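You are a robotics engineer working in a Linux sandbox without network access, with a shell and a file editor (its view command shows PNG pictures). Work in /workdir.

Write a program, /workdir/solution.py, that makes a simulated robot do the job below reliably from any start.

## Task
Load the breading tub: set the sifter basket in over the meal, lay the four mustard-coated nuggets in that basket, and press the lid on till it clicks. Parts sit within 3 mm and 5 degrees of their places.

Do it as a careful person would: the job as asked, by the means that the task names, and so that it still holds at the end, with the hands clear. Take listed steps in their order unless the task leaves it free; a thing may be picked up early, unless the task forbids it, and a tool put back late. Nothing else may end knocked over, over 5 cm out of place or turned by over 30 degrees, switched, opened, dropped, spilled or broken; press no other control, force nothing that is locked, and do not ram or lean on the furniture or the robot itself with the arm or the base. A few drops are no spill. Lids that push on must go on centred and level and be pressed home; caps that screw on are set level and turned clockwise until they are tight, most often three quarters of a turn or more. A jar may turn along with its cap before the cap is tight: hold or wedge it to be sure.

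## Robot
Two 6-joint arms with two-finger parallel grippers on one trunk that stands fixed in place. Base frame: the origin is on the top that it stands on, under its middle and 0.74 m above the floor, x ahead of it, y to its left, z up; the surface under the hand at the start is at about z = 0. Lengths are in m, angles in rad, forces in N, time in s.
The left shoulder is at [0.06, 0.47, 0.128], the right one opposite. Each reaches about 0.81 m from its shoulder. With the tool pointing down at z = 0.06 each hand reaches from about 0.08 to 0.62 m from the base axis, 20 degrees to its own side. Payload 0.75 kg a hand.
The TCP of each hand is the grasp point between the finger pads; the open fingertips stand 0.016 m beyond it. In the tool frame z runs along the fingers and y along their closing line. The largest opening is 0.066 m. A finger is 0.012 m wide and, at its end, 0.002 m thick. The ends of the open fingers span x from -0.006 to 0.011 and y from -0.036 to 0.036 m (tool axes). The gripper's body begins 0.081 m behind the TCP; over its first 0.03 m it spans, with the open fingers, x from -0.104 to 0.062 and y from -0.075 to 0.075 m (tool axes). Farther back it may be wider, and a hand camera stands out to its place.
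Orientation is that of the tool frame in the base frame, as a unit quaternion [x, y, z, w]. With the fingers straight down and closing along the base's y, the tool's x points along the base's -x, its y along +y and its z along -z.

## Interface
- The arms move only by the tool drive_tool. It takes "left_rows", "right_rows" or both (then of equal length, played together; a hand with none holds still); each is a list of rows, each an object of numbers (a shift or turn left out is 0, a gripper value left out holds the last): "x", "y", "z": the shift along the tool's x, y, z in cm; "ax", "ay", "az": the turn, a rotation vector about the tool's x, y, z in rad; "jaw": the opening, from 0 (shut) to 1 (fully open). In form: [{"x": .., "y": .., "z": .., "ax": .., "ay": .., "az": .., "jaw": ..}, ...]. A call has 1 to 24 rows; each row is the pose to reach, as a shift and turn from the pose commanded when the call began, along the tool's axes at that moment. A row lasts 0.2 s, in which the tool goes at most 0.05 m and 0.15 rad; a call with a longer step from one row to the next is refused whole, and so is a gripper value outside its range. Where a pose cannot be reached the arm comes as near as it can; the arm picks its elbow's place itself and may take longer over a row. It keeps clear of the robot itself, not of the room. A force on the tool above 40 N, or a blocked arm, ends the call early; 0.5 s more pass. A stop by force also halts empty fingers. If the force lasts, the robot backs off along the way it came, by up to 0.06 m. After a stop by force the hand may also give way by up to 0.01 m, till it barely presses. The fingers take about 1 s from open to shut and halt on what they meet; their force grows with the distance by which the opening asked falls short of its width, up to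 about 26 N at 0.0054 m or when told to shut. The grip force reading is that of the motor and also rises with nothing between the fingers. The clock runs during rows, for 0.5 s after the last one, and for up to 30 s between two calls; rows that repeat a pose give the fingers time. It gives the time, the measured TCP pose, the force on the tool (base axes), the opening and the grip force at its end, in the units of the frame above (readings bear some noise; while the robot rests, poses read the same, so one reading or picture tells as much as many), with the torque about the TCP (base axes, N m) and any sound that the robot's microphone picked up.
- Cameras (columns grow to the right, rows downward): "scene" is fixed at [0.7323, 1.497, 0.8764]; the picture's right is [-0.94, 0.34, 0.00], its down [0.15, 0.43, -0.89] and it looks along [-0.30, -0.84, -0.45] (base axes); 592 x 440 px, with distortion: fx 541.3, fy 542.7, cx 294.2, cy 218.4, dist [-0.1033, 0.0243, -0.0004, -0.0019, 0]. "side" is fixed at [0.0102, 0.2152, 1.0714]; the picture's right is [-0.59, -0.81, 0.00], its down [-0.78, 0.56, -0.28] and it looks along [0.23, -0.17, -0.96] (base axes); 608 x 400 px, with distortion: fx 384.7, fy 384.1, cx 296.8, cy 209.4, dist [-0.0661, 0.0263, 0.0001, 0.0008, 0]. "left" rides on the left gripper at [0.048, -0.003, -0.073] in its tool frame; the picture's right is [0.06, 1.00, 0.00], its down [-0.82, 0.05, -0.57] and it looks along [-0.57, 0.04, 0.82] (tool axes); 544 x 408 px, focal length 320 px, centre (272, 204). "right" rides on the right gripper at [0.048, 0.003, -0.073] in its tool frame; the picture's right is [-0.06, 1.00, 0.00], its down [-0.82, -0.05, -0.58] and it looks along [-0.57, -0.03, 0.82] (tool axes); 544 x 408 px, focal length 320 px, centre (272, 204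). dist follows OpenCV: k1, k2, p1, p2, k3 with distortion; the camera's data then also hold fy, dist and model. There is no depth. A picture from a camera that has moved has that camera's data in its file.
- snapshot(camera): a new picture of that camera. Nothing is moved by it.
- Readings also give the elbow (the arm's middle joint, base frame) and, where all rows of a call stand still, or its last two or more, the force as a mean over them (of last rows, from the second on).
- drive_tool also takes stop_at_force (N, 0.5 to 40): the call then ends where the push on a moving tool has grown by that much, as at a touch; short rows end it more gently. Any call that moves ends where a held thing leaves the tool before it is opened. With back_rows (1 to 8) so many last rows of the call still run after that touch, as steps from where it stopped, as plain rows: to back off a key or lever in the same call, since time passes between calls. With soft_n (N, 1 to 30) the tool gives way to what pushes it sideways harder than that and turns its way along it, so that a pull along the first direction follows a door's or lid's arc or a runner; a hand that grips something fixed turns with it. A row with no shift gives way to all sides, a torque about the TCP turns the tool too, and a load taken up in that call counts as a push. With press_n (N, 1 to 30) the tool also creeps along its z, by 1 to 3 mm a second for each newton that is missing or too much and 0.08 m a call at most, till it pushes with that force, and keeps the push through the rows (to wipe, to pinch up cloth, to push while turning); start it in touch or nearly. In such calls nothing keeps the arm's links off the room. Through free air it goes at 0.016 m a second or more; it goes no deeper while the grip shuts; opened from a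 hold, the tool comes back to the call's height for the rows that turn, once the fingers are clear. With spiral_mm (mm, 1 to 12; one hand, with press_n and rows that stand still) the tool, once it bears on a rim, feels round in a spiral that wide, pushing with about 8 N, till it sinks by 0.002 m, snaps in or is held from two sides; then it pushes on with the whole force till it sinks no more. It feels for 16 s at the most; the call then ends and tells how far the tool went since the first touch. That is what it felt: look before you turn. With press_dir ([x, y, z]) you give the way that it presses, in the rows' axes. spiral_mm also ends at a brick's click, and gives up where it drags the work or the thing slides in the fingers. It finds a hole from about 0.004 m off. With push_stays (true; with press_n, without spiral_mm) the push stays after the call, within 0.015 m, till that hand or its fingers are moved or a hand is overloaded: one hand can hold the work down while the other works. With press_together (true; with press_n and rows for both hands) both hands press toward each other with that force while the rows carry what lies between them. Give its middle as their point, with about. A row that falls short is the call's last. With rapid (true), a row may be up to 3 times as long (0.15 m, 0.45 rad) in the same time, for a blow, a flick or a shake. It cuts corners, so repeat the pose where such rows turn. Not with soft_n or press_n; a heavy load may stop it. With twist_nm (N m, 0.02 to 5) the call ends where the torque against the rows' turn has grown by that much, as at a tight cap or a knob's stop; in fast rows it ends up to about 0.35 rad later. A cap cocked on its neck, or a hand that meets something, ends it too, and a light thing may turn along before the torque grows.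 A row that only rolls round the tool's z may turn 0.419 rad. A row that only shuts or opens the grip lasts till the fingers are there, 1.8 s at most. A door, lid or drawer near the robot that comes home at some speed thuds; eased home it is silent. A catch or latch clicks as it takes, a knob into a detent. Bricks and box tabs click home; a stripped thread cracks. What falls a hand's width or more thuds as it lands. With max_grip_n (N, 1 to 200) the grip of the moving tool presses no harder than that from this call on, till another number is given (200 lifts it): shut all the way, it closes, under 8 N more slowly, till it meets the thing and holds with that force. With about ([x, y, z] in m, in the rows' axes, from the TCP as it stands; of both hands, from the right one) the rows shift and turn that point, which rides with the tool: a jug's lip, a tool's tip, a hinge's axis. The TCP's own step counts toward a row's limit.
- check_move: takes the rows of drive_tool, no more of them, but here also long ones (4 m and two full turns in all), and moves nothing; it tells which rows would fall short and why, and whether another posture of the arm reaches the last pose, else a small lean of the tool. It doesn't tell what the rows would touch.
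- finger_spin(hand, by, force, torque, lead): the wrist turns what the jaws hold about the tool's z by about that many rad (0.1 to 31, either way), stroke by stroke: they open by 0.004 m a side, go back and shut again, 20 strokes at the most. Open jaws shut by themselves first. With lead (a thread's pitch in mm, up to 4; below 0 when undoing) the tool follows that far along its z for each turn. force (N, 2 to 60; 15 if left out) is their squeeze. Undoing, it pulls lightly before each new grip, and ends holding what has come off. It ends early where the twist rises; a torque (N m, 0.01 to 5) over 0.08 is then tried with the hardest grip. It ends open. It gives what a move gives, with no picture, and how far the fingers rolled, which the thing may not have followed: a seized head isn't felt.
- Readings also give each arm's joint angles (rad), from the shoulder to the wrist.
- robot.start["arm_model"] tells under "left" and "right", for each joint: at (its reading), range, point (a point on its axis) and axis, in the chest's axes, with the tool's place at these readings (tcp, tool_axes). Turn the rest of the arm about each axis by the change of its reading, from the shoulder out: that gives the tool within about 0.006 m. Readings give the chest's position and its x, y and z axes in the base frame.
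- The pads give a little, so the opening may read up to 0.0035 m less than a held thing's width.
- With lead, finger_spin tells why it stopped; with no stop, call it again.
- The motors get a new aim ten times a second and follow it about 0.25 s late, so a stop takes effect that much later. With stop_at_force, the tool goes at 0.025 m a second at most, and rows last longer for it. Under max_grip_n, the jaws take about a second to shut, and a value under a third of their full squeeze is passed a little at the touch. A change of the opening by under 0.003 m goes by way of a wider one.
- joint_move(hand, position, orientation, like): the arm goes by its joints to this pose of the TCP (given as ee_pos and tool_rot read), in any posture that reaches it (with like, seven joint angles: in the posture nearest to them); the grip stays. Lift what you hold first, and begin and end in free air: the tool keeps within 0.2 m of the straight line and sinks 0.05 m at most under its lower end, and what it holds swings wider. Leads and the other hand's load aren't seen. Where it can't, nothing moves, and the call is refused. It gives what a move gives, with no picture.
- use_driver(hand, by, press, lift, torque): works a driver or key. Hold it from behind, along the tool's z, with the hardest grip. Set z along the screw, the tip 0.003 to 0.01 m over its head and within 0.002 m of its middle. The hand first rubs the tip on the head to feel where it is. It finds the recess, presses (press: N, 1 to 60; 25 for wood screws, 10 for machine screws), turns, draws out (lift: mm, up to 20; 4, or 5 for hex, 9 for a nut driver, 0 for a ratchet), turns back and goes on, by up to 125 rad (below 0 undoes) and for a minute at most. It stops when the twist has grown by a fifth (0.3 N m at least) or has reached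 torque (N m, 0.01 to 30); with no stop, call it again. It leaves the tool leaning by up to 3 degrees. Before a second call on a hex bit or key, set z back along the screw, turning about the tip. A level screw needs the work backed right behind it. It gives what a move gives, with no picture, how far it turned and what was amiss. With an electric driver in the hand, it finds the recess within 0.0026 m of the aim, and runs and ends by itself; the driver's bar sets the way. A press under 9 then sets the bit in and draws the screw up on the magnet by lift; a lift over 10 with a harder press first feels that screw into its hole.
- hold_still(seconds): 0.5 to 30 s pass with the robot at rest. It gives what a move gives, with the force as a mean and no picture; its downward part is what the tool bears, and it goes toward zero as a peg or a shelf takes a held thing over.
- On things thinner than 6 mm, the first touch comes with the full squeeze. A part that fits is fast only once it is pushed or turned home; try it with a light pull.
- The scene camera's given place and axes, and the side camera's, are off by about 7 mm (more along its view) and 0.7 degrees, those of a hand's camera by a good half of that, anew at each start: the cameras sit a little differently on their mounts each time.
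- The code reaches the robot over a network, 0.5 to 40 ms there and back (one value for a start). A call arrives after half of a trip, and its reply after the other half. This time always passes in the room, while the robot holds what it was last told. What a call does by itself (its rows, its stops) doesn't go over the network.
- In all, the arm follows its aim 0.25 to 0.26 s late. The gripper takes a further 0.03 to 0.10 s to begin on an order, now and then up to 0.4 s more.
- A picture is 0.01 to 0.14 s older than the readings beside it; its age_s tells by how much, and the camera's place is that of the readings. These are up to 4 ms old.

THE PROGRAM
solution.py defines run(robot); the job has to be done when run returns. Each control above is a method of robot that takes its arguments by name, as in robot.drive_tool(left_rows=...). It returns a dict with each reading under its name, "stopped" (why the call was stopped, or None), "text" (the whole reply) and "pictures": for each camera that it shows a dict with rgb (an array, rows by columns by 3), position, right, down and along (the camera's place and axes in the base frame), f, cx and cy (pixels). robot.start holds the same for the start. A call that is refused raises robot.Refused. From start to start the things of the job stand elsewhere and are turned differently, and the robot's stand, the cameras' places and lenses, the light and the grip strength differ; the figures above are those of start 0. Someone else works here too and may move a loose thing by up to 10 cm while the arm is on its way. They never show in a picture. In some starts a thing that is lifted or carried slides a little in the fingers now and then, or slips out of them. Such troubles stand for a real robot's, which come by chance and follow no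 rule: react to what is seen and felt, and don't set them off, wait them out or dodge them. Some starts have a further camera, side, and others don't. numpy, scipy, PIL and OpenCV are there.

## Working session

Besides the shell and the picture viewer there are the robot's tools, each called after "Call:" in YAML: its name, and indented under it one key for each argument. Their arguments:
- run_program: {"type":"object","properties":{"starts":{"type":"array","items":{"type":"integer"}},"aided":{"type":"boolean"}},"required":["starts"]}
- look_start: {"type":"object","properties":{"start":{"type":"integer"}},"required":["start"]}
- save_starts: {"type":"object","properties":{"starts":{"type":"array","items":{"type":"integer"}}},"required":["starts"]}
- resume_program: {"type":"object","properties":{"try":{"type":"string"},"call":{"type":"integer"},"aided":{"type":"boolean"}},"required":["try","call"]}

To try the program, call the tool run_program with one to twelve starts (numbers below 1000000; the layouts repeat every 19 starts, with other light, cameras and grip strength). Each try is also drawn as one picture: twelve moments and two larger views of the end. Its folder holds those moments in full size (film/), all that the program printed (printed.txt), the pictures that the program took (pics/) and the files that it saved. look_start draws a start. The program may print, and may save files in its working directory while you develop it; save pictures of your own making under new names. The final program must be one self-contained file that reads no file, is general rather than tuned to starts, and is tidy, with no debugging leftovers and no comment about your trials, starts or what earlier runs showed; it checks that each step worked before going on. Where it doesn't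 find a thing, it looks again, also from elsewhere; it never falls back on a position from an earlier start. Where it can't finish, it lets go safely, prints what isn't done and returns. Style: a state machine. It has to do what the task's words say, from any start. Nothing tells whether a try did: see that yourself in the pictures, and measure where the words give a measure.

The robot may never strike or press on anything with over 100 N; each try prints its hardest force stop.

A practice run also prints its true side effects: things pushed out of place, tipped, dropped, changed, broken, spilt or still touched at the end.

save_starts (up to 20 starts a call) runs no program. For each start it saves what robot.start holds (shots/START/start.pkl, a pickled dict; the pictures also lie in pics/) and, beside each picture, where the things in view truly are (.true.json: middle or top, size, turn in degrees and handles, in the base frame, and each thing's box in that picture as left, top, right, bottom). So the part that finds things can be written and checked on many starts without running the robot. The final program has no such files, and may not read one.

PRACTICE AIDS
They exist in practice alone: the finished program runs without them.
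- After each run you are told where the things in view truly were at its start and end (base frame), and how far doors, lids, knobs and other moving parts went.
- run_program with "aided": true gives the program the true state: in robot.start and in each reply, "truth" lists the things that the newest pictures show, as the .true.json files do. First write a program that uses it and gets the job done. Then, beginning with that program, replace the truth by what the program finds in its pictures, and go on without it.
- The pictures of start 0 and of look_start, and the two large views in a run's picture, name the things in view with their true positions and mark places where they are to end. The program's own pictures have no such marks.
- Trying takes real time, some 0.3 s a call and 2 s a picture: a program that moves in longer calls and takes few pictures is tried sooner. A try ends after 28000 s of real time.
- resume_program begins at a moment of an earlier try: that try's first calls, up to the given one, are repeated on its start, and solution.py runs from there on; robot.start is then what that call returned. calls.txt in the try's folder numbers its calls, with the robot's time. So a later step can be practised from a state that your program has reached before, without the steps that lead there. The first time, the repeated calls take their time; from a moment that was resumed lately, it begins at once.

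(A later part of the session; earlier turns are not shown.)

```bash
cd /workdir && cat src/30_vision.py src/35_food.py
```

```text
# ---------------------------------------------------------------- pictures

TIP_CORNERS = np.array([[0.0075, -1, 0.0155], [-0.0022, -1, 0.0155],
                        [0.0075, 1, 0.0155], [-0.0022, 1, 0.0155]])   # y in half openings


def disc(radius):
    return cv2.getStructuringElement(cv2.MORPH_ELLIPSE, (2 * radius + 1,) * 2)


class Picture:
    """A hand camera's picture, placed where the arm's readings say that it was taken."""

    def __init__(self, shot, mount=np.zeros(3)):
        self.rgb = np.ascontiguousarray(shot["rgb"])
        self.axes = Rotation.from_matrix([shot["right"], shot["down"], shot["along"]]).as_matrix()
        self.eye = shot["position"] + mount @ self.axes
        self.focal, self.middle = shot["f"], np.array([shot["cx"], shot["cy"]]) - 0.5
        red, green, blue = np.log(self.rgb.astype(np.float32) + 12).transpose(2, 0, 1)
        light = (red + green + blue) / 3
        self.maps = {"light": light, "white": np.minimum(red, blue), "red": red - green,
                     "grey": blue - red, "pink": red - 1.5 * green + 0.5 * blue + 0.25 * light}
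        yellow = ((green - blue > 0.62) & (red > green - 0.05) & (red - green < 0.6)).astype(np.uint8)
        dark = cv2.GaussianBlur(self.rgb, (0, 0), 0.7).max(2) < 62
        self.dark = cv2.morphologyEx(dark.astype(np.uint8), cv2.MORPH_OPEN, np.ones((5, 5)))
        labels, _ = ndimage.label(self.dark)
        border = np.r_[labels[150:, 0], labels[150:, -1], labels[-1]]
        robot = np.isin(labels, border[border > 0]).astype(np.uint8)
        self.open = np.pad(1 - cv2.dilate(robot, disc(3))[3:-3, 3:-3], 3)
        mustard = cv2.morphologyEx(cv2.morphologyEx(yellow, cv2.MORPH_OPEN, disc(2)), cv2.MORPH_CLOSE, disc(7))
        self.clear = self.open & ~cv2.dilate(mustard, disc(4))

    def seen_from(self, origin, frame):
        """The same picture, placed in other axes."""
        picture = copy.copy(self)
        picture.eye, picture.axes = (self.eye - origin) @ frame, self.axes @ frame
        return picture

    def project(self, points):
        seen = (points - self.eye) @ self.axes.T
        return seen[..., :2] / np.maximum(seen[..., 2:], 1e-3) * self.focal + self.middle

    def slopes(self, points, normals):
        """Pixels by which each point's image moves along its normal for a shift of the point."""
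        seen = (points - self.eye) @ self.axes.T
        depth = -(normals * seen[:, :2]).sum(1) / seen[:, 2]
        return np.c_[normals, depth] * (self.focal / seen[:, 2:]) @ self.axes

    def on_plane(self, pixels, z):
        rays = np.insert((np.asarray(pixels, float) - self.middle) / self.focal, 2, 1.0, axis=-1) @ self.axes
        return self.eye + rays * (z - self.eye[2]) / np.minimum(rays[..., 2:], -1e-3)

    @staticmethod
    def sample(image, pixels):
        flat = np.clip(pixels, -9, 9999).astype(np.float32).reshape(len(pixels), -1, 2)
        values = cv2.remap(image, flat, None, cv2.INTER_LINEAR, borderMode=cv2.BORDER_REPLICATE)
        return values.reshape(pixels.shape[:-1] + image.shape[2:])

    def shows(self, pixels, mustard=False):
        return self.sample(self.open if mustard else self.clear, pixels) > 0

    def hide(self, points):
        """Leave out of round fits what lies behind the hull of these points."""
        cv2.fillConvexPoly(self.clear, cv2.convexHull(np.int32(self.project(points))), 0)

    def plan_view(self, centre, half, cell):
        """A level grid round centre: its points and their pixels."""
        steps = np.arange(-half, half + cell / 2, cell)
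        grid = centre + np.stack([*np.meshgrid(steps, steps), np.zeros((len(steps),) * 2)], -1)
        return grid, self.project(grid)


def camera_offset(picture, tcp, frame, opening):
    """How far the camera sits off its given place, from the corners of the open fingertips."""
    labels, _ = ndimage.label(picture.dark)
    seen = []
    for sign, patch in ((1, labels[200:260, :120]), (-1, labels[200:260, -120:])):
        if not patch.any():
            return None
        rows, columns = np.nonzero(labels[:215] == np.bincount(patch[patch > 0]).argmax())
        for score in (0.6 * sign * columns - rows, sign * columns + 0.1 * rows):
            seen.append([columns[score.argmax()], rows[score.argmax()]])
    corners = tcp + TIP_CORNERS * [1, opening / 2, 1] @ frame.T
    shift = np.zeros(3)
    for _ in range(4):
        miss = (seen - picture.project(corners + shift)).ravel()
        slopes = picture.slopes(np.repeat(corners + shift, 2, 0), np.tile(np.eye(2), (4, 1)))
        shift += np.linalg.lstsq(slopes, miss, rcond=None)[0]
    return -picture.axes @ shift if np.abs(miss).max() < 5 and norm(shift) < 0.02 else None


# ---------------------------------------------------------------- round parts

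@dataclass(frozen=True)
class Ring:
    """A circular edge of a part: the named map falls (sign 1) or rises on the way outward."""
    radius: float
    height: float
    map: str
    sign: int = 1
    span: tuple = (-99.0, 99.0)   # outward slopes of the line of sight at which it is an edge
    fine: bool = False       # used only once the fit is close
    under: tuple = ()        # radius and height of an opening that it is seen through


@dataclass(frozen=True)
class Shape:
    name: str
    rings: tuple
    radius: float
    height: float
    grip_height: float = 0.0
    knob: float = 0.0        # the knob's diameter
    seat: float = 0.0        # height of its foot in the loaded tub


@dataclass
class Pose:
    """A round part: the middle of its foot and its axis; score is the share of edges found."""
    foot: np.ndarray
    axis: np.ndarray = field(default_factory=UP.copy)
    score: float = 0.0
    count: int = 0

    def up(self, height):
        return self.foot + height * self.axis

    @property
    def frame(self):
        return aligning(UP, self.axis)

    @property
    def tilt(self):
        return angle_between(self.axis, UP)


FINE_REACHES = (5, 3.5, 2.5, 2, 1.5)      # pixels searched across the edges, round by round
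FAR, NEAR = (-99.0, 0.0), (0.0, 99.0)
RIM_Z, RIM_INNER, RIM_OUTER = 0.092, 0.0875, 0.0905
RIM = (Ring(0.0905, RIM_Z, "grey", 1, FAR), Ring(0.0875, 0.0917, "grey", -1, NEAR),
       Ring(0.0876, 0.0915, "grey", -1, (-0.9, 0.0), fine=True))
FOOT = Ring(0.0764, 0.0025, "grey", 1, (0.4, 99.0))
MEAL = Ring(0.0756, 0.0224, "pink", under=(0.0775, 0.037))
TUB = Shape("tub", (MEAL, *RIM, FOOT), RIM_OUTER, RIM_Z)
GRID = tuple(Ring(0.0289 + 0.00943 * i + edge, 0.0039, "white", sign, fine=True, under=(0.0775, 0.028))
             for i in range(5) for edge, sign in ((0.0, 1), (0.0046, -1)))
BASKET = Shape("basket", (Ring(0.0825, 0.028, "white", 1, FAR), Ring(0.0825, 0.0015, "white", 1, NEAR),
                          Ring(0.0785, 0.0277, "white", -1), *GRID),
               0.0825, 0.048, grip_height=0.042, knob=0.023, seat=0.038)
LID = Shape("lid", (Ring(0.0948, 0.012, "red", 1, FAR), Ring(0.0946, -0.0015, "red", 1, NEAR),
                    Ring(0.0949, 0.0098, "light", 1, (0.25, 99.0), fine=True)),
            0.0975, 0.04, grip_height=0.033, knob=0.032, seat=0.085)


def ring_edges(picture, pose, ring, reach):
    """Search across a ring. Returns its points in the part's axes, their normals in the picture,
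    the edge pixels, and which of them are real edges."""
    angles = np.linspace(0, 2 * np.pi, 120 if ring.radius > 0.072 else 45, endpoint=False)
    outward = np.c_[np.cos(angles), np.sin(angles), 0 * angles]
    local = outward * ring.radius + UP * ring.height
    swing = pose.frame
    to_eye = (picture.eye - pose.foot) @ swing - local
    slope = (to_eye * outward).sum(1) / np.maximum(to_eye[:, 2], 0.01)
    keep = (ring.span[0] < slope) & (slope <= ring.span[1])
    if ring.under:
        passing = local + to_eye * (ring.under[1] - ring.height) / np.maximum(to_eye[:, 2:], 1e-4)
        keep &= np.hypot(passing[:, 0], passing[:, 1]) < ring.under[0]
    tangents = np.cross(UP, outward)
    points = pose.foot + local @ swing.T
    pixels = picture.project(points)
    keep &= picture.shows(pixels) & ((points - picture.eye) @ picture.axes[2] > 0.02)
    if not keep.any():
        return np.zeros((0, 3)), np.zeros((0, 2)), np.zeros((0, 2)), np.zeros(0, bool)
    local, points, pixels = local[keep], points[keep], pixels[keep]
    along = picture.project(points + 1e-4 * tangents[keep] @ swing.T) - pixels
    along /= np.linalg.norm(along, axis=1, keepdims=True)
    normals = along[:, ::-1] * [1, -1]
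    normals *= np.sign((picture.slopes(points, normals) * (outward[keep] @ swing.T)).sum(1))[:, None]
    steps = np.arange(-reach - 1, reach + 1.1, 0.5)
    comb = (pixels[:, None, None] + steps[:, None, None] * normals[:, None, None]
            + np.arange(-2, 3)[:, None] * along[:, None, None])
    profile = picture.sample(picture.maps[ring.map], comb).mean(2)
    fall = ndimage.gaussian_filter1d(ring.sign * (profile[:, :-2] - profile[:, 2:]), 1.0, axis=1)
    best = fall[:, 1:-1].argmax(1) + 1
    before, peak, after = (fall[np.arange(len(best)), best + i] for i in (-1, 0, 1))
    offset = steps[best + 1] + 0.25 * (before - after) / np.minimum(before - 2 * peak + after, -1e-6)
    real = (peak >= before) & (peak >= after) & (peak > 0.012)
    return local, normals, pixels + offset[:, None] * normals, real


def fit_rings(picture, rings, guess, reaches, slack=(0.1, 0.03, 0.15)):
    """Fit a round part to its edges; slack is how far it may lie from guess: aside, up, tilted."""
    pose = Pose(guess.foot.copy(), guess.axis.copy())
    stiffness = 1 / np.array(slack)[[0, 0, 1, 2, 2]] ** 2
    for reach in reaches:
        used = [ring for ring in rings if reach <= 2.5 or not ring.fine]
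        found = [ring_edges(picture, pose, ring, reach) for ring in used]
        local, normals, edges, real = (np.concatenate(part) for part in zip(*found))
        if real.sum() < 15:
            return Pose(pose.foot, pose.axis)
        for scale in np.maximum(reach / np.array([2, 3, 4, 6, 8]), 0.35):
            arms = local @ pose.frame.T
            miss = ((edges - picture.project(pose.foot + arms)) * normals).sum(1)
            slopes = picture.slopes(pose.foot + arms, normals)
            jacobian = np.c_[slopes, np.cross(arms, slopes)[:, :2]]
            weights = real / (1 + (miss / scale) ** 2) ** 1.5
            back = np.r_[guess.foot - pose.foot, np.cross(pose.axis, guess.axis)[:2]]
            step = np.linalg.solve(jacobian.T * weights @ jacobian + np.diag(stiffness),
                                   jacobian.T @ (weights * miss) + stiffness * back)
            pose.foot, pose.axis = pose.foot + step[:3], turn([*step[3:], 0]) @ pose.axis
    pose.count = int((real & (np.abs(miss) < 0.9)).sum())
    pose.score = pose.count / len(real)
    return pose


def centre_votes(picture, name, centre, half, cell, order, profile):
    """Peaks (vote, point) near centre of how well the edges of a map, seen from above, point to there.

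    Order 1 asks for a rise toward the point, order 4 for rings and spokes round it; profile weighs
    the edges by their distance."""
    grid, pixels = picture.plan_view(centre, half + 0.11, cell)
    shown = ndimage.binary_erosion(picture.shows(pixels), iterations=2)
    rows, columns = np.gradient(cv2.GaussianBlur(picture.sample(picture.maps[name], pixels), (0, 0), 1.0))
    size = np.hypot(rows, columns)
    edges = np.exp(1j * order * np.arctan2(rows, columns)) * shown * size / (size + 0.012 * order)
    x, y = np.meshgrid(*[np.arange(-int(0.108 / cell), int(0.108 / cell) + 1) * cell] * 2)
    kernel = profile(np.hypot(x, y)) * np.exp(-1j * order * np.arctan2(y, x))
    votes = signal.fftconvolve(edges, kernel / np.abs(kernel).sum(), "same").real
    votes[radius_from(grid, centre) > half] = 0
    peaks = (votes == ndimage.maximum_filter(votes, int(0.033 / cell))) & (votes > 0.06 / order)
    return list(zip(votes[peaks], grid[peaks]))


def strongest(peaks, count):
    return [point for _, point in sorted(peaks, key=lambda peak: -peak[0])[:count]]


def looks_like(picture, shape, pose):
    """Whether the colour inside the fitted outline suits the part."""
    points = pose.up(shape.rings[0].height) + np.array(
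        [level(a) * r for a in np.linspace(0, 6.2, 40) for r in (0.03, 0.045, 0.055, 0.065)]) @ pose.frame.T
    pixels = picture.project(points)
    pixels = pixels[picture.shows(pixels)]
    if len(pixels) < 20:
        return False
    colours = np.log(picture.sample(picture.rgb, pixels) + 12.0)
    if shape is BASKET:
        brightest = colours[np.argsort(-colours[:, 2])[:len(colours) // 5]]
        return np.ptp(np.median(brightest, 0)) < 0.3 and colours[:, 2].std() > 0.1
    red, green, blue = np.median(colours, 0)
    return red - green > 0.6 if shape is LID else 0.05 < red - green < 0.5 and green - blue < 0.4


def bell(radius, width):
    return lambda r: np.exp(-((r - radius) / width) ** 2)


def basket_guesses(picture, near, half):
    """Poses of the basket that its grid points to, then its white rim, each at several heights."""
    floor, rim = GRID[0].height, BASKET.rings[0].height
    peaks = centre_votes(picture, "white", near.up(floor), half, 0.001, 4, lambda r: 1.0 * (abs(r - 0.045) < 0.025))
    for point, rise in itertools.product(strongest(peaks, 2), (0, 9, -9, 18, -18, 28, -28, 40, -40)):
        yield Pose(picture.on_plane(picture.project(point), point[2] + rise / 1000) - floor * UP, near.axis)
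    peaks = []
    for rise in np.arange(-3, 4) * 0.005:
        peaks += centre_votes(picture, "white", near.up(rim + rise), half, 0.0014, 1,
                              lambda r: bell(0.083, 0.002)(r) - bell(0.078, 0.002)(r))
    for point in strongest(peaks, 4):
        yield Pose(point - rim * UP, near.axis)


def disc_guesses(picture, shape, near, half):
    """Rough fits of a part that shows as a disc of its own colour."""
    ring, peaks = shape.rings[0], []
    for rise in (0.0, 0.014, -0.014, 0.028):
        peaks += centre_votes(picture, ring.map, near.up(ring.height + rise), half, 0.003, 1, bell(ring.radius, 0.005))
    for point in [near.up(ring.height)] + strongest(peaks, 6):
        guess = Pose(point - ring.height * UP, near.axis)
        for reaches in ((8, 6), (20, 14, 10)):
            pose = fit_rings(picture, shape.rings, guess, reaches, (0.1, 0.015, 0.03))
            yield fit_rings(picture, shape.rings, pose, (7, 5), (0.1, 0.03, 0.05))


def find_round(picture, shape, near, half=0.05):
    """The best fit of a shape within half of a pose, or None."""
    best = None
    guesses = (basket_guesses(picture, near, half + 0.02) if shape is BASKET
               else disc_guesses(picture, shape, near, half + 0.02))
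    for guess in itertools.chain([near], guesses):
        pose = fit_rings(picture, shape.rings, guess, FINE_REACHES)
        if (pose.score > 0.55 and pose.count > 40 and pose.tilt < 0.6 and -0.04 < pose.foot[2] < 0.2
                and looks_like(picture, shape, pose) and (best is None or pose.count > best.count)):
            best = pose
            if best.score > 0.72:
                break
    return best


def follow_round(picture, shape, last):
    """The pose of a part that is expected within a few millimetres of last, or None."""
    pose = fit_rings(picture, shape.rings, last, FINE_REACHES)
    if pose.score > 0.42 and pose.count > 80 and norm(pose.foot - last.foot) < 0.006:
        return pose
    return find_round(picture, shape, last)


def tub_round(picture, part, seat):
    """The tub's pose from its rim and foot, given a part that sits in it."""
    guess = Pose(part.up(-seat), part.axis)
    tub = fit_rings(picture, (*RIM, FOOT), guess, (6, 4, 2.5, 2, 1.5), (0.01, 0.002, 0.01))
    return tub if tub.score > 0.4 and tub.count > 40 else None


# ---------------------------------------------------------------- nuggets and their dish

@dataclass(frozen=True)
class Outline:
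    """A flat thing seen from above: a tapered superellipse at a height over its foot."""
    half_length: float
    half_width: float
    power: float
    taper: float
    height: float

    def points(self, count=60, grow=0.0):
        angles = np.linspace(0, 2 * np.pi, count, endpoint=False)
        circle = np.array([np.cos(angles), np.sin(angles)])
        x, y = circle / np.linalg.norm(circle, self.power, axis=0)
        return np.c_[x * (self.half_length + grow), y * (self.half_width * (1 - self.taper * x) + grow), 0 * x]

    def stencil(self, heading, cell, grow):
        size = int((np.hypot(self.half_length, self.half_width) + 0.008) / cell)
        corners = (self.points(grow=grow) @ turn(UP * heading).T)[:, :2] / cell + size
        blank = np.zeros((2 * size + 1,) * 2, np.uint8)
        return cv2.fillPoly(blank, [np.int32(corners * 16)], 255, cv2.LINE_AA, 4).astype(np.float32)

    def band(self, heading, cell, inner, outer):
        """Weights that sum to one over a band along the outline."""
        weights = self.stencil(heading, cell, outer) - self.stencil(heading, cell, inner)
        return weights / weights.sum()


@dataclass
class Spot:
    """Where a flat thing lies, and how well its outline matched."""
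    foot: np.ndarray
    heading: float
    score: float


NUGGET = Outline(0.0287, 0.0163, 3.4, 0.22, 0.0105)
DISH = Outline(0.1025, 0.1025, 10.0, 0.0, 0.028)


def best_spots(grid, responses, headings, threshold, spacing):
    """The peaks of a stack of responses, one for each heading, best first."""
    best = responses.max(0)
    peaks = np.argwhere((best == ndimage.maximum_filter(best, spacing)) & (best > threshold))
    spots = [Spot(grid[r, c], headings[responses[:, r, c].argmax()], best[r, c]) for r, c in peaks]
    return sorted(spots, key=lambda spot: -spot.score)


def nugget_cues(colours, shown, cell):
    """From a plan view: where mustard coat shows, and the light and shade that flat smears lack.

    Nuggets hold less blue than the table. The smears in the dish hold none, but hardly show in red."""
    red, green, blue = colours.transpose(2, 0, 1)
    blueness = blue / (green + 1)
    blueness /= np.median(np.r_[blueness[shown & (blueness > 0.6) & (blueness < 0.85)], 0.72])
    warm = shown & (red > 1.05 * green) & (red < 1.9 * green) & (green > 35)
    coat = warm * np.interp(blueness, [0.12, 0.26, 0.6, 0.95], [0, 1, 1, 0])
    glare = cv2.morphologyEx(np.uint8(colours.min(2) > 215), cv2.MORPH_OPEN, disc(2))
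    valid = np.float32(shown & (cv2.dilate(glare, disc(2)) == 0))
    layers = np.dstack([np.log(red + 8), np.minimum(blueness, 1.1), valid]) * valid[..., None]
    blurred = cv2.GaussianBlur(layers, (0, 0), 0.006 / cell)
    shade, tint, _ = ((layers - blurred / (blurred[..., 2:] + 1e-4)) * valid[..., None]).transpose(2, 0, 1)
    fringe = (cv2.dilate(np.uint8(warm & (blueness < 0.15)), disc(int(0.005 / cell))) > 0) & (np.abs(tint) > 0.15)
    stain = np.median(np.r_[shade[fringe] / tint[fringe], [-0.04] * 50])
    return np.float32(coat), np.float32(np.clip((shade - stain * tint) / 0.1, -1, 1))


def find_nuggets(picture, centre, half, heading=None, smears=True):
    """The nuggets within half of centre, which lies on what they rest on; best match first."""
    cell, turns = (0.001, 72) if half < 0.15 else (0.0015, 24)
    headings = np.linspace(-np.pi, np.pi, turns, endpoint=False)
    if heading is not None:
        headings = heading + np.linspace(-0.12, 0.12, 5)
    grid, pixels = picture.plan_view(centre + NUGGET.height * UP, half + 0.04, cell)
    colours = picture.sample(cv2.GaussianBlur(picture.rgb, (0, 0), 0.7).astype(np.float32), pixels)
    coat, relief = nugget_cues(colours, picture.shows(pixels, True), cell)
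    core = disc(int(0.0135 / cell))
    likely = (cv2.filter2D(coat, -1, core / core.sum()) > 0.35) & (np.abs(grid - centre)[..., :2].max(-1) < half)
    cue, edge = (relief + 0.6 * coat, -0.001) if smears else (1.4 * cv2.morphologyEx(coat, cv2.MORPH_CLOSE, disc(2)), 0.001)
    kernels = [NUGGET.band(turned, cell, -0.014, edge - 0.001) - NUGGET.band(turned, cell, edge, edge + 0.0035)
               for turned in headings]
    responses = np.array([likely * cv2.filter2D(cue, -1, kernel) for kernel in kernels])
    spots = []
    for spot in best_spots(grid - NUGGET.height * UP, responses, headings, 0.55, int(0.04 / cell)):
        if all(apart(spot.foot, other.foot) > 0.028 for other in spots):
            spots.append(spot)
    return spots


def dish_matches(picture, centre, half, headings, focus=None):
    """How well the dark line of the glass dish's rim shows, for each heading and each place round centre."""
    cell = 0.0015
    grid, pixels = picture.plan_view(at_height(centre, DISH.height), half + 0.125, cell)
    shade = picture.sample(cv2.GaussianBlur(np.log(picture.rgb[..., 0] + np.float32(8)), (0, 0), 0.6), pixels)
    line = np.minimum(cv2.morphologyEx(shade, cv2.MORPH_BLACKHAT, disc(3)) / 0.2, 1)
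    line *= ndimage.binary_erosion(picture.shows(pixels), iterations=2)
    if focus is not None:
        line *= np.interp(radius_from(grid, focus), [0.06, 0.12], [2.5, 1])
    kernels = [2 * DISH.band(turned, cell, -0.0025, 0.0025) - 2 * DISH.band(turned, cell, -0.008, 0.008)
               for turned in headings]
    responses = np.array([cv2.filter2D(line, -1, kernel, borderType=cv2.BORDER_CONSTANT) for kernel in kernels])
    return grid - DISH.height * UP, responses


def find_dish(picture, centre, half):
    """The dish in a picture that shows most of its rim, or None."""
    headings = np.arange(-0.78, 0.78, 0.03)
    spots = best_spots(*dish_matches(picture, centre, half, headings), headings, 0.3, 9)
    return spots[0] if spots else None


def refit_dish(picture, dish, focus):
    """The known dish in this picture, which may show little of it, fitted best near focus."""
    turns = np.arange(-4, 5) * 0.02
    grid, responses = dish_matches(picture, dish.foot, 0.025, dish.heading + turns, focus)
    responses -= 150 * radius_from(grid, dish.foot) ** 2 + 5 * turns[:, None, None] ** 2
    return best_spots(grid, responses, dish.heading + turns, -1.0, 9)[0]
```

```bash
cd /workdir && cat src/40_plan.py
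```

```text
# ---------------------------------------------------------------- room for the hand

PAD_X, TIP_Z = 0.0027, 0.0165         # the middle of the pads and their ends, in the tool's axes
CAMERA = np.array([0.048, 0.0, -0.073])
BODY = np.array([[x, y, -0.075] for x in (-0.036, 0.036) for y in (-0.08, -0.04, 0.0, 0.04, 0.08)]
                + [[x, y, z] for x, z in ((0.068, -0.075), (-0.07, -0.075), (-0.11, -0.075), (-0.136, -0.11),
                                          (-0.136, -0.16), (-0.04, -0.2), (0.04, -0.2)) for y in (-0.03, 0.03)])
BASKET_FLOOR, BASKET_INNER, POST = 0.004, 0.0785, 0.0115


def leaning(heading, lean):
    return tool_frame(heading, lean * level(heading)[:2])


def vantage(target, distance, slant, heading, ahead):
    """The tool's pose that shows target from slant off the vertical, ahead (rad) of the fingers."""
    frame = leaning(heading, slant - ahead)
    return target - distance * (np.sin(slant) * level(heading) - np.cos(slant) * UP) - frame @ CAMERA, frame


def hand_points(opening):
    """Points on the outside of the hand, in the tool's axes; the first ten are its fingertips."""
    return np.array([[PAD_X + across * (0.005 + 0.21 * rise),
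                      side * (opening / 2 + outer * min(0.002 + 0.36 * rise, 0.026)), TIP_Z - rise]
                     for rise in (0, 0.006, 0.012, 0.018, 0.024, 0.032, 0.04, 0.05, 0.065, 0.08)
                     for side in (1, -1) for across, outer in ((1, 0), (1, 1), (0, 1), (-1, 1), (-1, 0))]
                    + BODY.tolist())


def off_cylinder(points, centre, radius, top):
    return np.maximum(radius_from(points, centre) - radius, points[..., 2] - top)


def off_box(points, spot, half_length, half_width, corner):
    """How far points lie outside a rounded rectangle, seen from above."""
    beyond = np.abs((points - spot.foot) @ turn(UP * spot.heading))[..., :2] - [half_length, half_width] + corner
    return np.linalg.norm(np.maximum(beyond, 0), axis=-1) + np.minimum(beyond.max(-1), 0) - corner


def off_nugget(points, nugget):
    return np.maximum(off_box(points, nugget, 0.029, 0.017, 0.012), points[..., 2] - nugget.foot[2] - 0.021)


def beyond_rim(points, dish):
    return off_box(points, dish, DISH.half_length, DISH.half_width, 0.024)


def off_dish(points, dish, target):
    """Distance from the dish's flared wall, for points that have to stay on the target's side of it."""
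    beyond, below = beyond_rim(points, dish), DISH.height - points[..., 2]
    inside = beyond_rim(target, dish) < 0
    return np.maximum(-beyond - 0.003 - 0.45 * below if inside else beyond - 0.002, -below)


def off_robot(points, arm):
    return np.minimum(off_cylinder(points, arm.shoulder, 0.078, 0.1), off_cylinder(points, np.zeros(3), 0.06, 2.0))


def off_far_side(points, target):
    """The far side of the table isn't mapped, so the hand keeps from reaching low past its target."""
    return np.maximum(max(0.45, target[0] + 0.04) + 0.6 * points[..., 2] - points[..., 0], points[..., 2] - 0.21)


def tightness(clearance, wanted):
    return (np.maximum(wanted - clearance, 0) / 0.003) ** 2


@dataclass
class Reach:
    """A planned pose of a hand."""
    cost: float
    position: np.ndarray
    frame: np.ndarray
    opening: float
    clearance: float

    def back(self, distance):
        return self.position - distance * self.frame[:, 2]


def nugget_grasps(arm, nugget, room):
    """Ways to take a nugget across or end to end, cheapest first; room gives the clearance of points."""
    ways = []
    across = itertools.product((0, 2), (0, 0.2, -0.2, 0.4, -0.4), (0.066, 0.056, 0.048, 0.042))
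    for quarter, twist, opening in [*across, (1, 0, 0.066), (3, 0, 0.066)]:
        heading = nugget.heading + quarter * np.pi / 2 + twist
        play = (opening - (0.056 if quarter % 2 else 0.03 + 0.012 * abs(twist))) / 2
        slides = np.array([0.0] if quarter % 2 else [-0.003, -0.01, 0.004])
        hand = hand_points(opening) - [PAD_X, 0, 0]
        for pitch, roll in itertools.product(np.arange(-4, 5) * 0.17, (0, 0.12, -0.12)):
            frame = tool_frame(heading, (pitch * level(heading) + roll * level(heading + np.pi / 2))[:2])
            points = hand @ frame.T
            lift = (0.004 - NUGGET.height - points[:10, 2].min()) / frame[2, 2]
            middles = nugget.foot + NUGGET.height * UP + np.outer(slides, level(nugget.heading)) + lift * frame[:, 2]
            for slide, middle, clearance in zip(slides, middles, room(middles[:, None] + points).min(1)):
                cost = (tightness(clearance, 0.009) + tightness(play, 0.011) / 2 + (pitch / 0.4) ** 2
                        + (roll / 0.11) ** 2 + (twist / 0.25) ** 2 + ((slide + 0.003) / 0.008) ** 2
                        + (wrap(heading - arm.azimuth(middle)) / 2.2) ** 2 + 3 * (quarter % 2)
                        + 10 * (OPENING - opening))
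                ways.append(Reach(cost, middle - PAD_X * frame[:, 0], frame, opening, clearance))
    return sorted(ways, key=lambda way: way.cost)


def roomier_shifts(nugget, hand, room):
    """Shifts along the table that make room at both sides of a nugget, best first; the hand's points go along."""
    axes = turn(UP * nugget.heading)
    sides = nugget.foot + np.array([[x, y, 0.02] for x in (-0.013, 0.007) for y in (-0.032, 0.032)]) @ axes.T
    moving = np.r_[nugget.foot + NUGGET.height * UP + NUGGET.points(20) @ axes.T, hand]
    shifts = np.array([level(a) * length for a in np.arange(24) * np.pi / 12 for length in np.arange(0.015, 0.07, 0.005)])
    costs = tightness(room(sides + shifts[:, None]).min(1), 0.011) + np.linalg.norm(shifts, axis=1) / 0.015
    for share in (0.5, 1.0):
        costs += tightness(room(moving + share * shifts[:, None]).min(1), 0.004)
    return shifts[np.argsort(costs)]


def free_quarters(nuggets, first):
    """Bearings of the basket's empty quarters; the nuggets in it set how the quarters lie."""
    taken = np.array([bearing(nugget.foot) for nugget in nuggets])
    quarters = (np.angle(np.exp(4j * taken).sum()) / 4 if nuggets else first) + np.arange(4) * np.pi / 2
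    gaps = np.array([np.abs(wrap(taken - quarter)).min(initial=np.pi) for quarter in quarters])
    return quarters[gaps >= min(0.7, gaps.max())]


def nugget_places(held, opening, outward, quarters, headings, nuggets, wall):
    """Ways to lay the held nugget in the basket, cheapest first, from the middle of the basket's foot.

    held is the nugget's middle and axes in the tool's axes, outward the bearing away from the arm's
    shoulder and wall the middle of the tub's foot."""
    middle, axes = held
    body = np.r_[NUGGET.points(20), NUGGET.points(10, -0.007) - NUGGET.height * UP] @ axes.T
    points = np.r_[body, hand_points(opening) - middle]
    spots = [(quarter, offset, level(quarter + offset) * radius) for quarter in quarters
             for offset in (0, 0.15, -0.15) for radius in np.arange(0.041, 0.053, 0.0015)]
    quarter, offset, middles = map(np.array, zip(*spots))
    ways = []
    for heading, upright, lean in itertools.product(headings, (0, 0.6), (0, 0.12, 0.24, 0.36, 0.5)):
        frame = turn(UP * heading) @ axes.T
        frame = turn(upright * turn_vector(aligning(frame[:, 2], -UP))) @ frame
        frame = turn(-lean * level(outward + np.pi / 2)) @ frame
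        turned = points @ frame.T
        middles[:, 2] = BASKET_FLOOR + 0.004 - turned[:40, 2].min()
        cloud = middles[:, None] + turned
        radii, heights = radius_from(cloud, np.zeros(3)), cloud[..., 2]
        room = [off_cylinder(cloud, np.zeros(3), POST, BASKET.height), np.maximum(BASKET_INNER - radii, heights - 0.028),
                np.maximum(RIM_INNER - radius_from(cloud, wall), heights - wall[2] - RIM_Z)]
        clearance = np.min(room + [off_nugget(cloud, nugget) + 0.002 for nugget in nuggets], axis=(0, 2))
        stray = np.abs(wrap(np.arctan2(cloud[:, :20, 1], cloud[:, :20, 0]) - quarter[:, None])).max(1)
        costs = (tightness(clearance, 0.009) + (offset / 0.15) ** 2 + (np.maximum(stray - 0.7, 0) / 0.1) ** 2
                 + (angle_between(frame @ axes[:, 2], UP) / 0.22) ** 2
                 + (wrap(heading_and_lean(frame)[0] - outward) / 2.2) ** 2)
        ways += [Reach(costs[i], middles[i] - frame @ middle, frame, opening, clearance[i])
                 for i in np.argsort(costs)[:40]]
    return sorted(ways, key=lambda way: way.cost)
```

```bash
cd /workdir && sed -n 1,330p src/50_job.py
```

```text
# ---------------------------------------------------------------- the job

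NUGGETS = 4
CARRY_Z = 0.16            # a hand this high passes over everything, with its load
DISH_FLOOR = 0.005
LOOKOUTS = ((0.26, -0.34), (0.26, -0.46), (0.34, -0.22), (0.3, 0.06), (0.14, -0.3), (0.46, -0.3), (0.22, -0.5),
            (0.34, -0.5), (0.14, 0.14), (0.46, -0.06), (0.34, 0.22), (0.26, 0.5), (0.22, 0.38))   # cover the table
FIRST_LOOK = {TUB: (0.28, -0.08), BASKET: (0.28, 0.16), LID: (0.32, 0.42), DISH: LOOKOUTS[0]}


class State(Enum):
    GET_READY, ASSESS, TAKE_BASKET, SET_BASKET, TAKE_NUGGET, LAY_NUGGET, TAKE_LID, SET_LID, PRESS_LID, \
        HAND_OVER, RECOVER, GIVE_UP, WITHDRAW, END = range(14)


@dataclass
class Load:
    """What a hand holds: its middle and its level axes in the tool's axes, and the grip's width."""
    arm: Arm
    kind: object
    middle: np.ndarray
    axes: np.ndarray
    width: float

    @property
    def held(self):
        return self.arm.width > 0.4 * self.width and self.arm.width < OPENING - 0.002

    def level_frame(self, heading):
        """The tool's axes that hold it level with the camera looking toward heading."""
        return turn(UP * (heading - heading_and_lean(self.axes.T)[0])) @ self.axes.T


class Job:
    """The states of the job; each returns the next one or raises Setback."""

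    def __init__(self, robot):
        self.rig = Rig(robot)
        self.load = None
        self.tub = self.dish = None
        self.parts = {}           # basket and lid, as last seen
        self.inside = set()       # those of them that are in or on the tub
        self.laid = []            # nuggets in the basket, from the middle of its foot
        self.loose = []           # nuggets elsewhere
        self.missed = []          # grasps that failed
        self.shift = np.zeros(3)  # the basket from its seat, as measured from above
        self.watched = None       # the tub's foot in the watching hand's view
        self.surveys = Counter()  # how often each lookout was searched for nuggets
        self.settings = 0         # how often the basket was set down in the tub
        self.delivered = 0        # nuggets let go in the basket
        self.table_bare = False   # no loose nugget was found anywhere

    # ------------------------------------------------------------ getting about

    def rise(self, arm):
        if arm.position[2] < CARRY_Z - 0.012:
            for z in (min(arm.position[2] + 0.06, CARRY_Z), CARRY_Z):
                arm.move(arm.nearest(at_height(arm.position, z), arm.frame), speed=0.1)

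    def travel(self, arm, position, frame):
        """Up, across and down."""
        self.rise(arm)
        if position[2] < CARRY_Z - 0.012:
            arm.move(arm.nearest(at_height(position, CARRY_Z), frame), frame)
        arm.move(position, frame)

    def park(self, arm):
        heading = -0.15 * np.sign(arm.shoulder[1])
        loaded = self.load and self.load.arm is arm
        frame = self.load.level_frame(heading) if loaded else tool_frame(heading)
        position = arm.nearest(at_height(arm.shoulder + 0.32 * level(heading), CARRY_Z + 0.02), frame)
        if norm(arm.position - position) > 0.03:
            self.travel(arm, position, frame)

    def free_arms(self, point):
        """The empty hands, the nearer to point first."""
        arms = [arm for arm in self.rig.arms if not (self.load and self.load.arm is arm)]
        return sorted(arms, key=lambda arm: apart(arm.shoulder, point))

    def view(self, arms, target, distance, swing=0.0, ahead=0.33):
        """A picture of target from as steeply above as one of the arms can take it, or None."""
        for slant, arm, aside in itertools.product((0.12, 0.25, 0.4, 0.55, 0.7, 0.85), arms, (1.0, 0.5, 0.0)):
            heading = arm.azimuth(target) + aside * swing
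            position, frame = vantage(target, distance, slant, heading, ahead)
            hand = position + hand_points(OPENING) @ frame.T
            if (position[2] > CARRY_Z - 0.012 and arm.reaches(position, frame, 0.02)
                    and min(off_robot(hand, arm).min(), off_far_side(hand, np.zeros(3)).min()) > 0.01):
                self.park(self.rig.other(arm))
                self.travel(arm, position, frame)
                return arm.look()
        return None

    def survey(self, lookouts):
        """Pictures of the table from each lookout, then again from another side."""
        for swing, lookout in itertools.product((0.0, -0.6), lookouts):
            target = at_height(lookout, 0.0)
            picture = self.view(self.free_arms(target), target, 0.37, swing, 0.36)
            if picture:
                yield picture, target, 0.27

    def search(self, shape, last, distance):
        """Pictures, each with the point that it is aimed at and the reach of the search round that:
        of where a part last was, then of everywhere."""
        for swing, farther in ((0.0, 0.0), (0.5, 0.07)) if last is not None else ():
            picture = self.view(self.free_arms(last), last, distance + farther, swing)
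            if picture:
                yield picture, at_height(last, 0.0), 0.13
        first = FIRST_LOOK[shape] if last is None else last
        yield from self.survey(sorted((first, *LOOKOUTS), key=lambda lookout: apart(lookout, first)))

    # ------------------------------------------------------------ looking at things

    def read_tub(self, picture, near, half, from_above=True):
        """Find the tub in a picture and note what is in it; returns whether it was found.

        From the side the clear tub is hard to place, so a basket in it stands for it."""
        for shape in sorted((TUB, BASKET, LID), key=lambda shape: shape not in (self.inside or {TUB})):
            pose = find_round(picture, shape, Pose(near + shape.seat * UP), half)
            if pose is None or pose.foot[2] < 0.6 * shape.seat and shape is not TUB:
                continue
            self.tub = Pose(pose.up(-shape.seat), pose.axis)
            if shape is TUB:
                self.inside, self.laid = set(), []
                return True
            self.parts[shape] = pose
            self.inside = {BASKET} if shape is BASKET else self.inside | {LID}
            if abs(self.tub.foot[2]) > 0.025 or pose.tilt > 0.13:
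                self.tub = Pose(at_height(self.tub.foot, 0.0))
            elif shape is BASKET and from_above:
                self.tub = tub_round(picture, pose, shape.seat) or self.tub
                self.shift = (pose.foot - self.tub.up(shape.seat)) @ self.tub.frame
                nuggets = self.nuggets_in(picture, pose)
                self.laid = self.laid if self.load and len(nuggets) < len(self.laid) else nuggets
            elif shape is BASKET:
                self.tub.foot -= pose.frame @ at_height(self.shift, 0.0)
            return True
        return False

    @staticmethod
    def nuggets_in(picture, basket):
        nuggets = find_nuggets(picture.seen_from(basket.foot, basket.frame), BASKET_FLOOR * UP, 0.07, smears=False)
        return [nugget for nugget in nuggets if norm(nugget.foot[:2]) < 0.072]

    def nuggets_outside(self, picture, centre, half):
        """The nuggets in a picture that are on the table or in the dish."""
        nuggets = find_nuggets(picture, at_height(centre, DISH_FLOOR / 2), half)
        sights = [picture.on_plane(picture.project(nugget.foot + NUGGET.height * UP), 0.052) for nugget in nuggets]
        return [nugget for nugget, sight in zip(nuggets, sights)
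                if apart(sight, self.tub.foot) > 0.085 and nugget.foot[0] < 0.62]

    def note_loose(self, nuggets):
        self.loose = nuggets + [old for old in self.loose if all(apart(old.foot, new.foot) > 0.04 for new in nuggets)]

    @property
    def basket_seated(self):
        basket = self.parts[BASKET]
        return abs(basket.foot[2] - self.tub.up(BASKET.seat)[2]) < 0.008 and angle_between(basket.axis, self.tub.axis) < 0.08

    @property
    def basket_full(self):
        return len(self.laid) >= NUGGETS or self.delivered >= NUGGETS and self.table_bare

    def room(self, arm, target, nuggets=()):
        """A function that gives the clearance of points from the things on the table."""
        cylinders = [(self.tub.foot, RIM_OUTER + 0.006, RIM_Z + 0.004)] if apart(self.tub.foot, target) > 0.05 else []
        cylinders += [(pose.foot, shape.radius + 0.006, shape.height) for shape, pose in self.parts.items()
                      if shape not in self.inside and apart(pose.foot, target) > 0.05]

        def clearance(points):
            return np.min([off_robot(points, arm) + 0.004, off_far_side(points, target) + 0.004,
                           *(off_cylinder(points, *cylinder) for cylinder in cylinders),
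                           *(off_nugget(points, nugget) for nugget in nuggets),
                           *([off_dish(points, self.dish, target)] if self.dish else [])], axis=0)
        return clearance

    # ------------------------------------------------------------ states: deciding

    def get_ready(self):
        for arm in self.rig.arms:
            arm.reset_aim()
            arm.look()
            self.park(arm)
        return State.ASSESS

    def find_tub(self):
        """Look into the tub from close above."""
        for _ in range(3):
            last = at_height(self.tub.foot, 0.05) if self.tub else None
            if not any(self.read_tub(*sight) for sight in self.search(TUB, last, 0.25)):
                break
            if last is not None and apart(last, self.tub.foot) < 0.04:
                return
        raise Setback("the tub isn't to be seen")

    def assess(self):
        """Choose the next step from what is in the tub."""
        self.find_tub()
        if LID in self.inside and self.rig.clicked:
            return State.WITHDRAW
        self.rig.clicked = False
        if LID in self.inside:
            self.inside.remove(LID)
            return State.TAKE_LID
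        if BASKET in self.inside and not self.basket_seated:
            self.inside.remove(BASKET)
        centred = norm(self.shift[:2]) < (0.002 if self.settings < 4 else 0.0028)
        if BASKET not in self.inside or not centred and (self.basket_full or not self.laid):
            return State.TAKE_BASKET
        return State.TAKE_LID if self.basket_full else State.TAKE_NUGGET

    # ------------------------------------------------------------ states: basket and lid

    def lean_at_tub(self, arm, shape):
        """The least lean with which this arm can bring the part into the tub, or None."""
        outward = arm.azimuth(self.tub.foot)
        for spare, lean in itertools.product((0.05, 0.03, 0.016), np.arange(0.2, 0.66, 0.05)):
            if all(arm.reaches(at_height(self.tub.foot, z + shape.grip_height), leaning(outward, lean), spare)
                   for z in (shape.seat, 0.11)):
                return lean
        return None

    def knob_grasp(self, arm, shape, knob, lean):
        """Tool axes with this lean for taking a knob, or None."""
        room = self.room(arm, knob)
        for swing in sorted(np.arange(-2.4, 2.5, 0.4) * np.sign(arm.shoulder[1]) - 0.01, key=abs):
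            frame = leaning(arm.azimuth(knob) + swing, lean)
            if (arm.reaches(knob, frame, 0.02) and arm.reaches(knob - 0.14 * frame[:, 2], frame, 0.02)
                    and room(knob + hand_points(OPENING) @ frame.T).min() > 0.008):
                return frame
        return None

    def locate(self, shape):
        """Look for the basket or the lid."""
        last = self.parts.pop(shape, None)
        for picture, near, half in self.search(shape, last and last.foot, 0.34):
            pose = find_round(picture, shape, Pose(near), half + 0.08)
            if pose:
                self.parts[shape] = pose
                return pose
        raise Setback(f"the {shape.name} isn't to be seen")

    def take_round(self, shape):
        pose = self.parts[shape] if shape in self.inside else self.locate(shape)
        knob = pose.up(shape.grip_height)
        ways = [(arm, self.lean_at_tub(arm, shape)) for arm in self.free_arms(knob)]
        ways = [way for way in ways if way[1]] + [(arm, lean) for arm, _ in ways for lean in (0.2, 0.5, -0.2)]
        for arm, lean in ways:
            frame = self.knob_grasp(arm, shape, knob, lean)
            if frame is not None:
                break
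        else:
            raise Setback(f"neither hand can reach the {shape.name}")
        if shape in self.inside:
            self.watch_tub(arm, frame)
        else:
            self.park(self.rig.other(arm))
        self.travel(arm, knob - 0.14 * frame[:, 2], frame)
        sightings = []
        for distance in (0.07, 0.035):
            pose = find_round(arm.look(), shape, pose, 0.1)
            if pose is None or apart(pose.up(shape.grip_height), knob) > 0.04:
                raise Setback(f"the {shape.name} isn't where it was")
            self.parts[shape], knob = pose, pose.up(shape.grip_height)
            sightings.append(knob)
            arm.move(knob - distance * frame[:, 2], frame, speed=0.1)
        knob = knob + np.clip(sightings[1] - sightings[0], -0.008, 0.008)
        arm.move(knob - 0.025 * frame[:, 2], frame, speed=0.06, jaw=shape.knob + 0.028, within=0.0025)
        if arm.lower(knob, frame) > 0.008:
            raise Setback(f"the fingers met the {shape.name}'s knob")
        arm.grip(0, max_grip_n=200)
        if abs(arm.width - shape.knob) > 0.004:
            raise Setback(f"the fingers missed the {shape.name}'s knob")
        self.load = Load(arm, shape, -shape.grip_height * frame.T @ pose.axis, frame.T @ pose.frame, arm.width)
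        if shape not in self.inside:
            del self.parts[shape]

    def take_basket(self):
        self.take_round(BASKET)
        return State.SET_BASKET

    def take_lid(self):
        self.take_round(LID)
        return State.SET_LID

    def post_watcher(self, watcher, holder_hand):
        """Put the free hand where its camera sees the tub from the side, clear of the other hand."""
        target = at_height(self.tub.foot, RIM_Z)
        for distance, swing in itertools.product((0.3, 0.34, 0.38, 0.43), (0.0, 0.2, -0.2, 0.4, -0.4, 0.6, -0.6)):
            position, frame = vantage(target, distance, 0.87, watcher.azimuth(target) + swing, 0.45)
            hand = position + hand_points(OPENING) @ frame.T
            if (watcher.reaches(position, frame, 0.015) and off_robot(hand, watcher).min() > 0.02
                    and np.linalg.norm(hand[:, None] - holder_hand, axis=-1).min() > 0.07):
                return self.travel(watcher, position, frame)
        raise Setback("the free hand finds no place to watch from")

    def watch_tub(self, holder, frame):
        """Find the tub in the view of the hand that will watch the holder come in with these tool axes."""
        watcher, last = self.rig.other(holder), self.tub
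        self.park(holder)
        self.post_watcher(watcher, at_height(last.foot, 0.13) + hand_points(0.03) @ frame.T)
        picture = watcher.look()
        if not self.read_tub(picture, at_height(last.foot, 0.0), 0.13, from_above=False):
            self.find_tub()
            raise Setback("the watching hand doesn't see the tub")
        if apart(last.foot, self.tub.foot) > 0.035:
            raise Setback("the tub isn't where it was")
        self.watched = fit_rings(picture, [FOOT], self.tub, (2.5, 2, 1.5), (0.01, 1e-4, 1e-4))

    def bring_to_tub(self):
        """Hold the part over the tub in the other hand's view; returns whether it is in reach."""
        holder = self.load.arm
        frame = self.load.level_frame(holder.azimuth(self.tub.foot))
        if not holder.reaches(at_height(self.tub.foot, 0.105 + self.load.kind.grip_height), frame, 0.006):
            return False
        self.watch_tub(holder, frame)
        self.travel(holder, holder.nearest(at_height(self.tub.foot, CARRY_Z + 0.005), frame), frame)
        return True

    def servo(self, steps):
        """Lead the held part down through steps of (height of its foot, error allowed) while it is watched."""
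        holder, shape, tub, base = self.load.arm, self.load.kind, self.tub, self.watched
        steps, error = list(steps), np.zeros(3)
        for tries in range(30):
            picture = self.rig.other(holder).look()
            foot = fit_rings(picture, [FOOT], base, (4, 2.5, 2, 1.5), (0.01, 1e-4, 1e-4))
            if foot.count < 0.5 * base.count:
                raise Setback("the tub has moved")
            seat = tub.up(shape.seat) + foot.foot - base.foot
```

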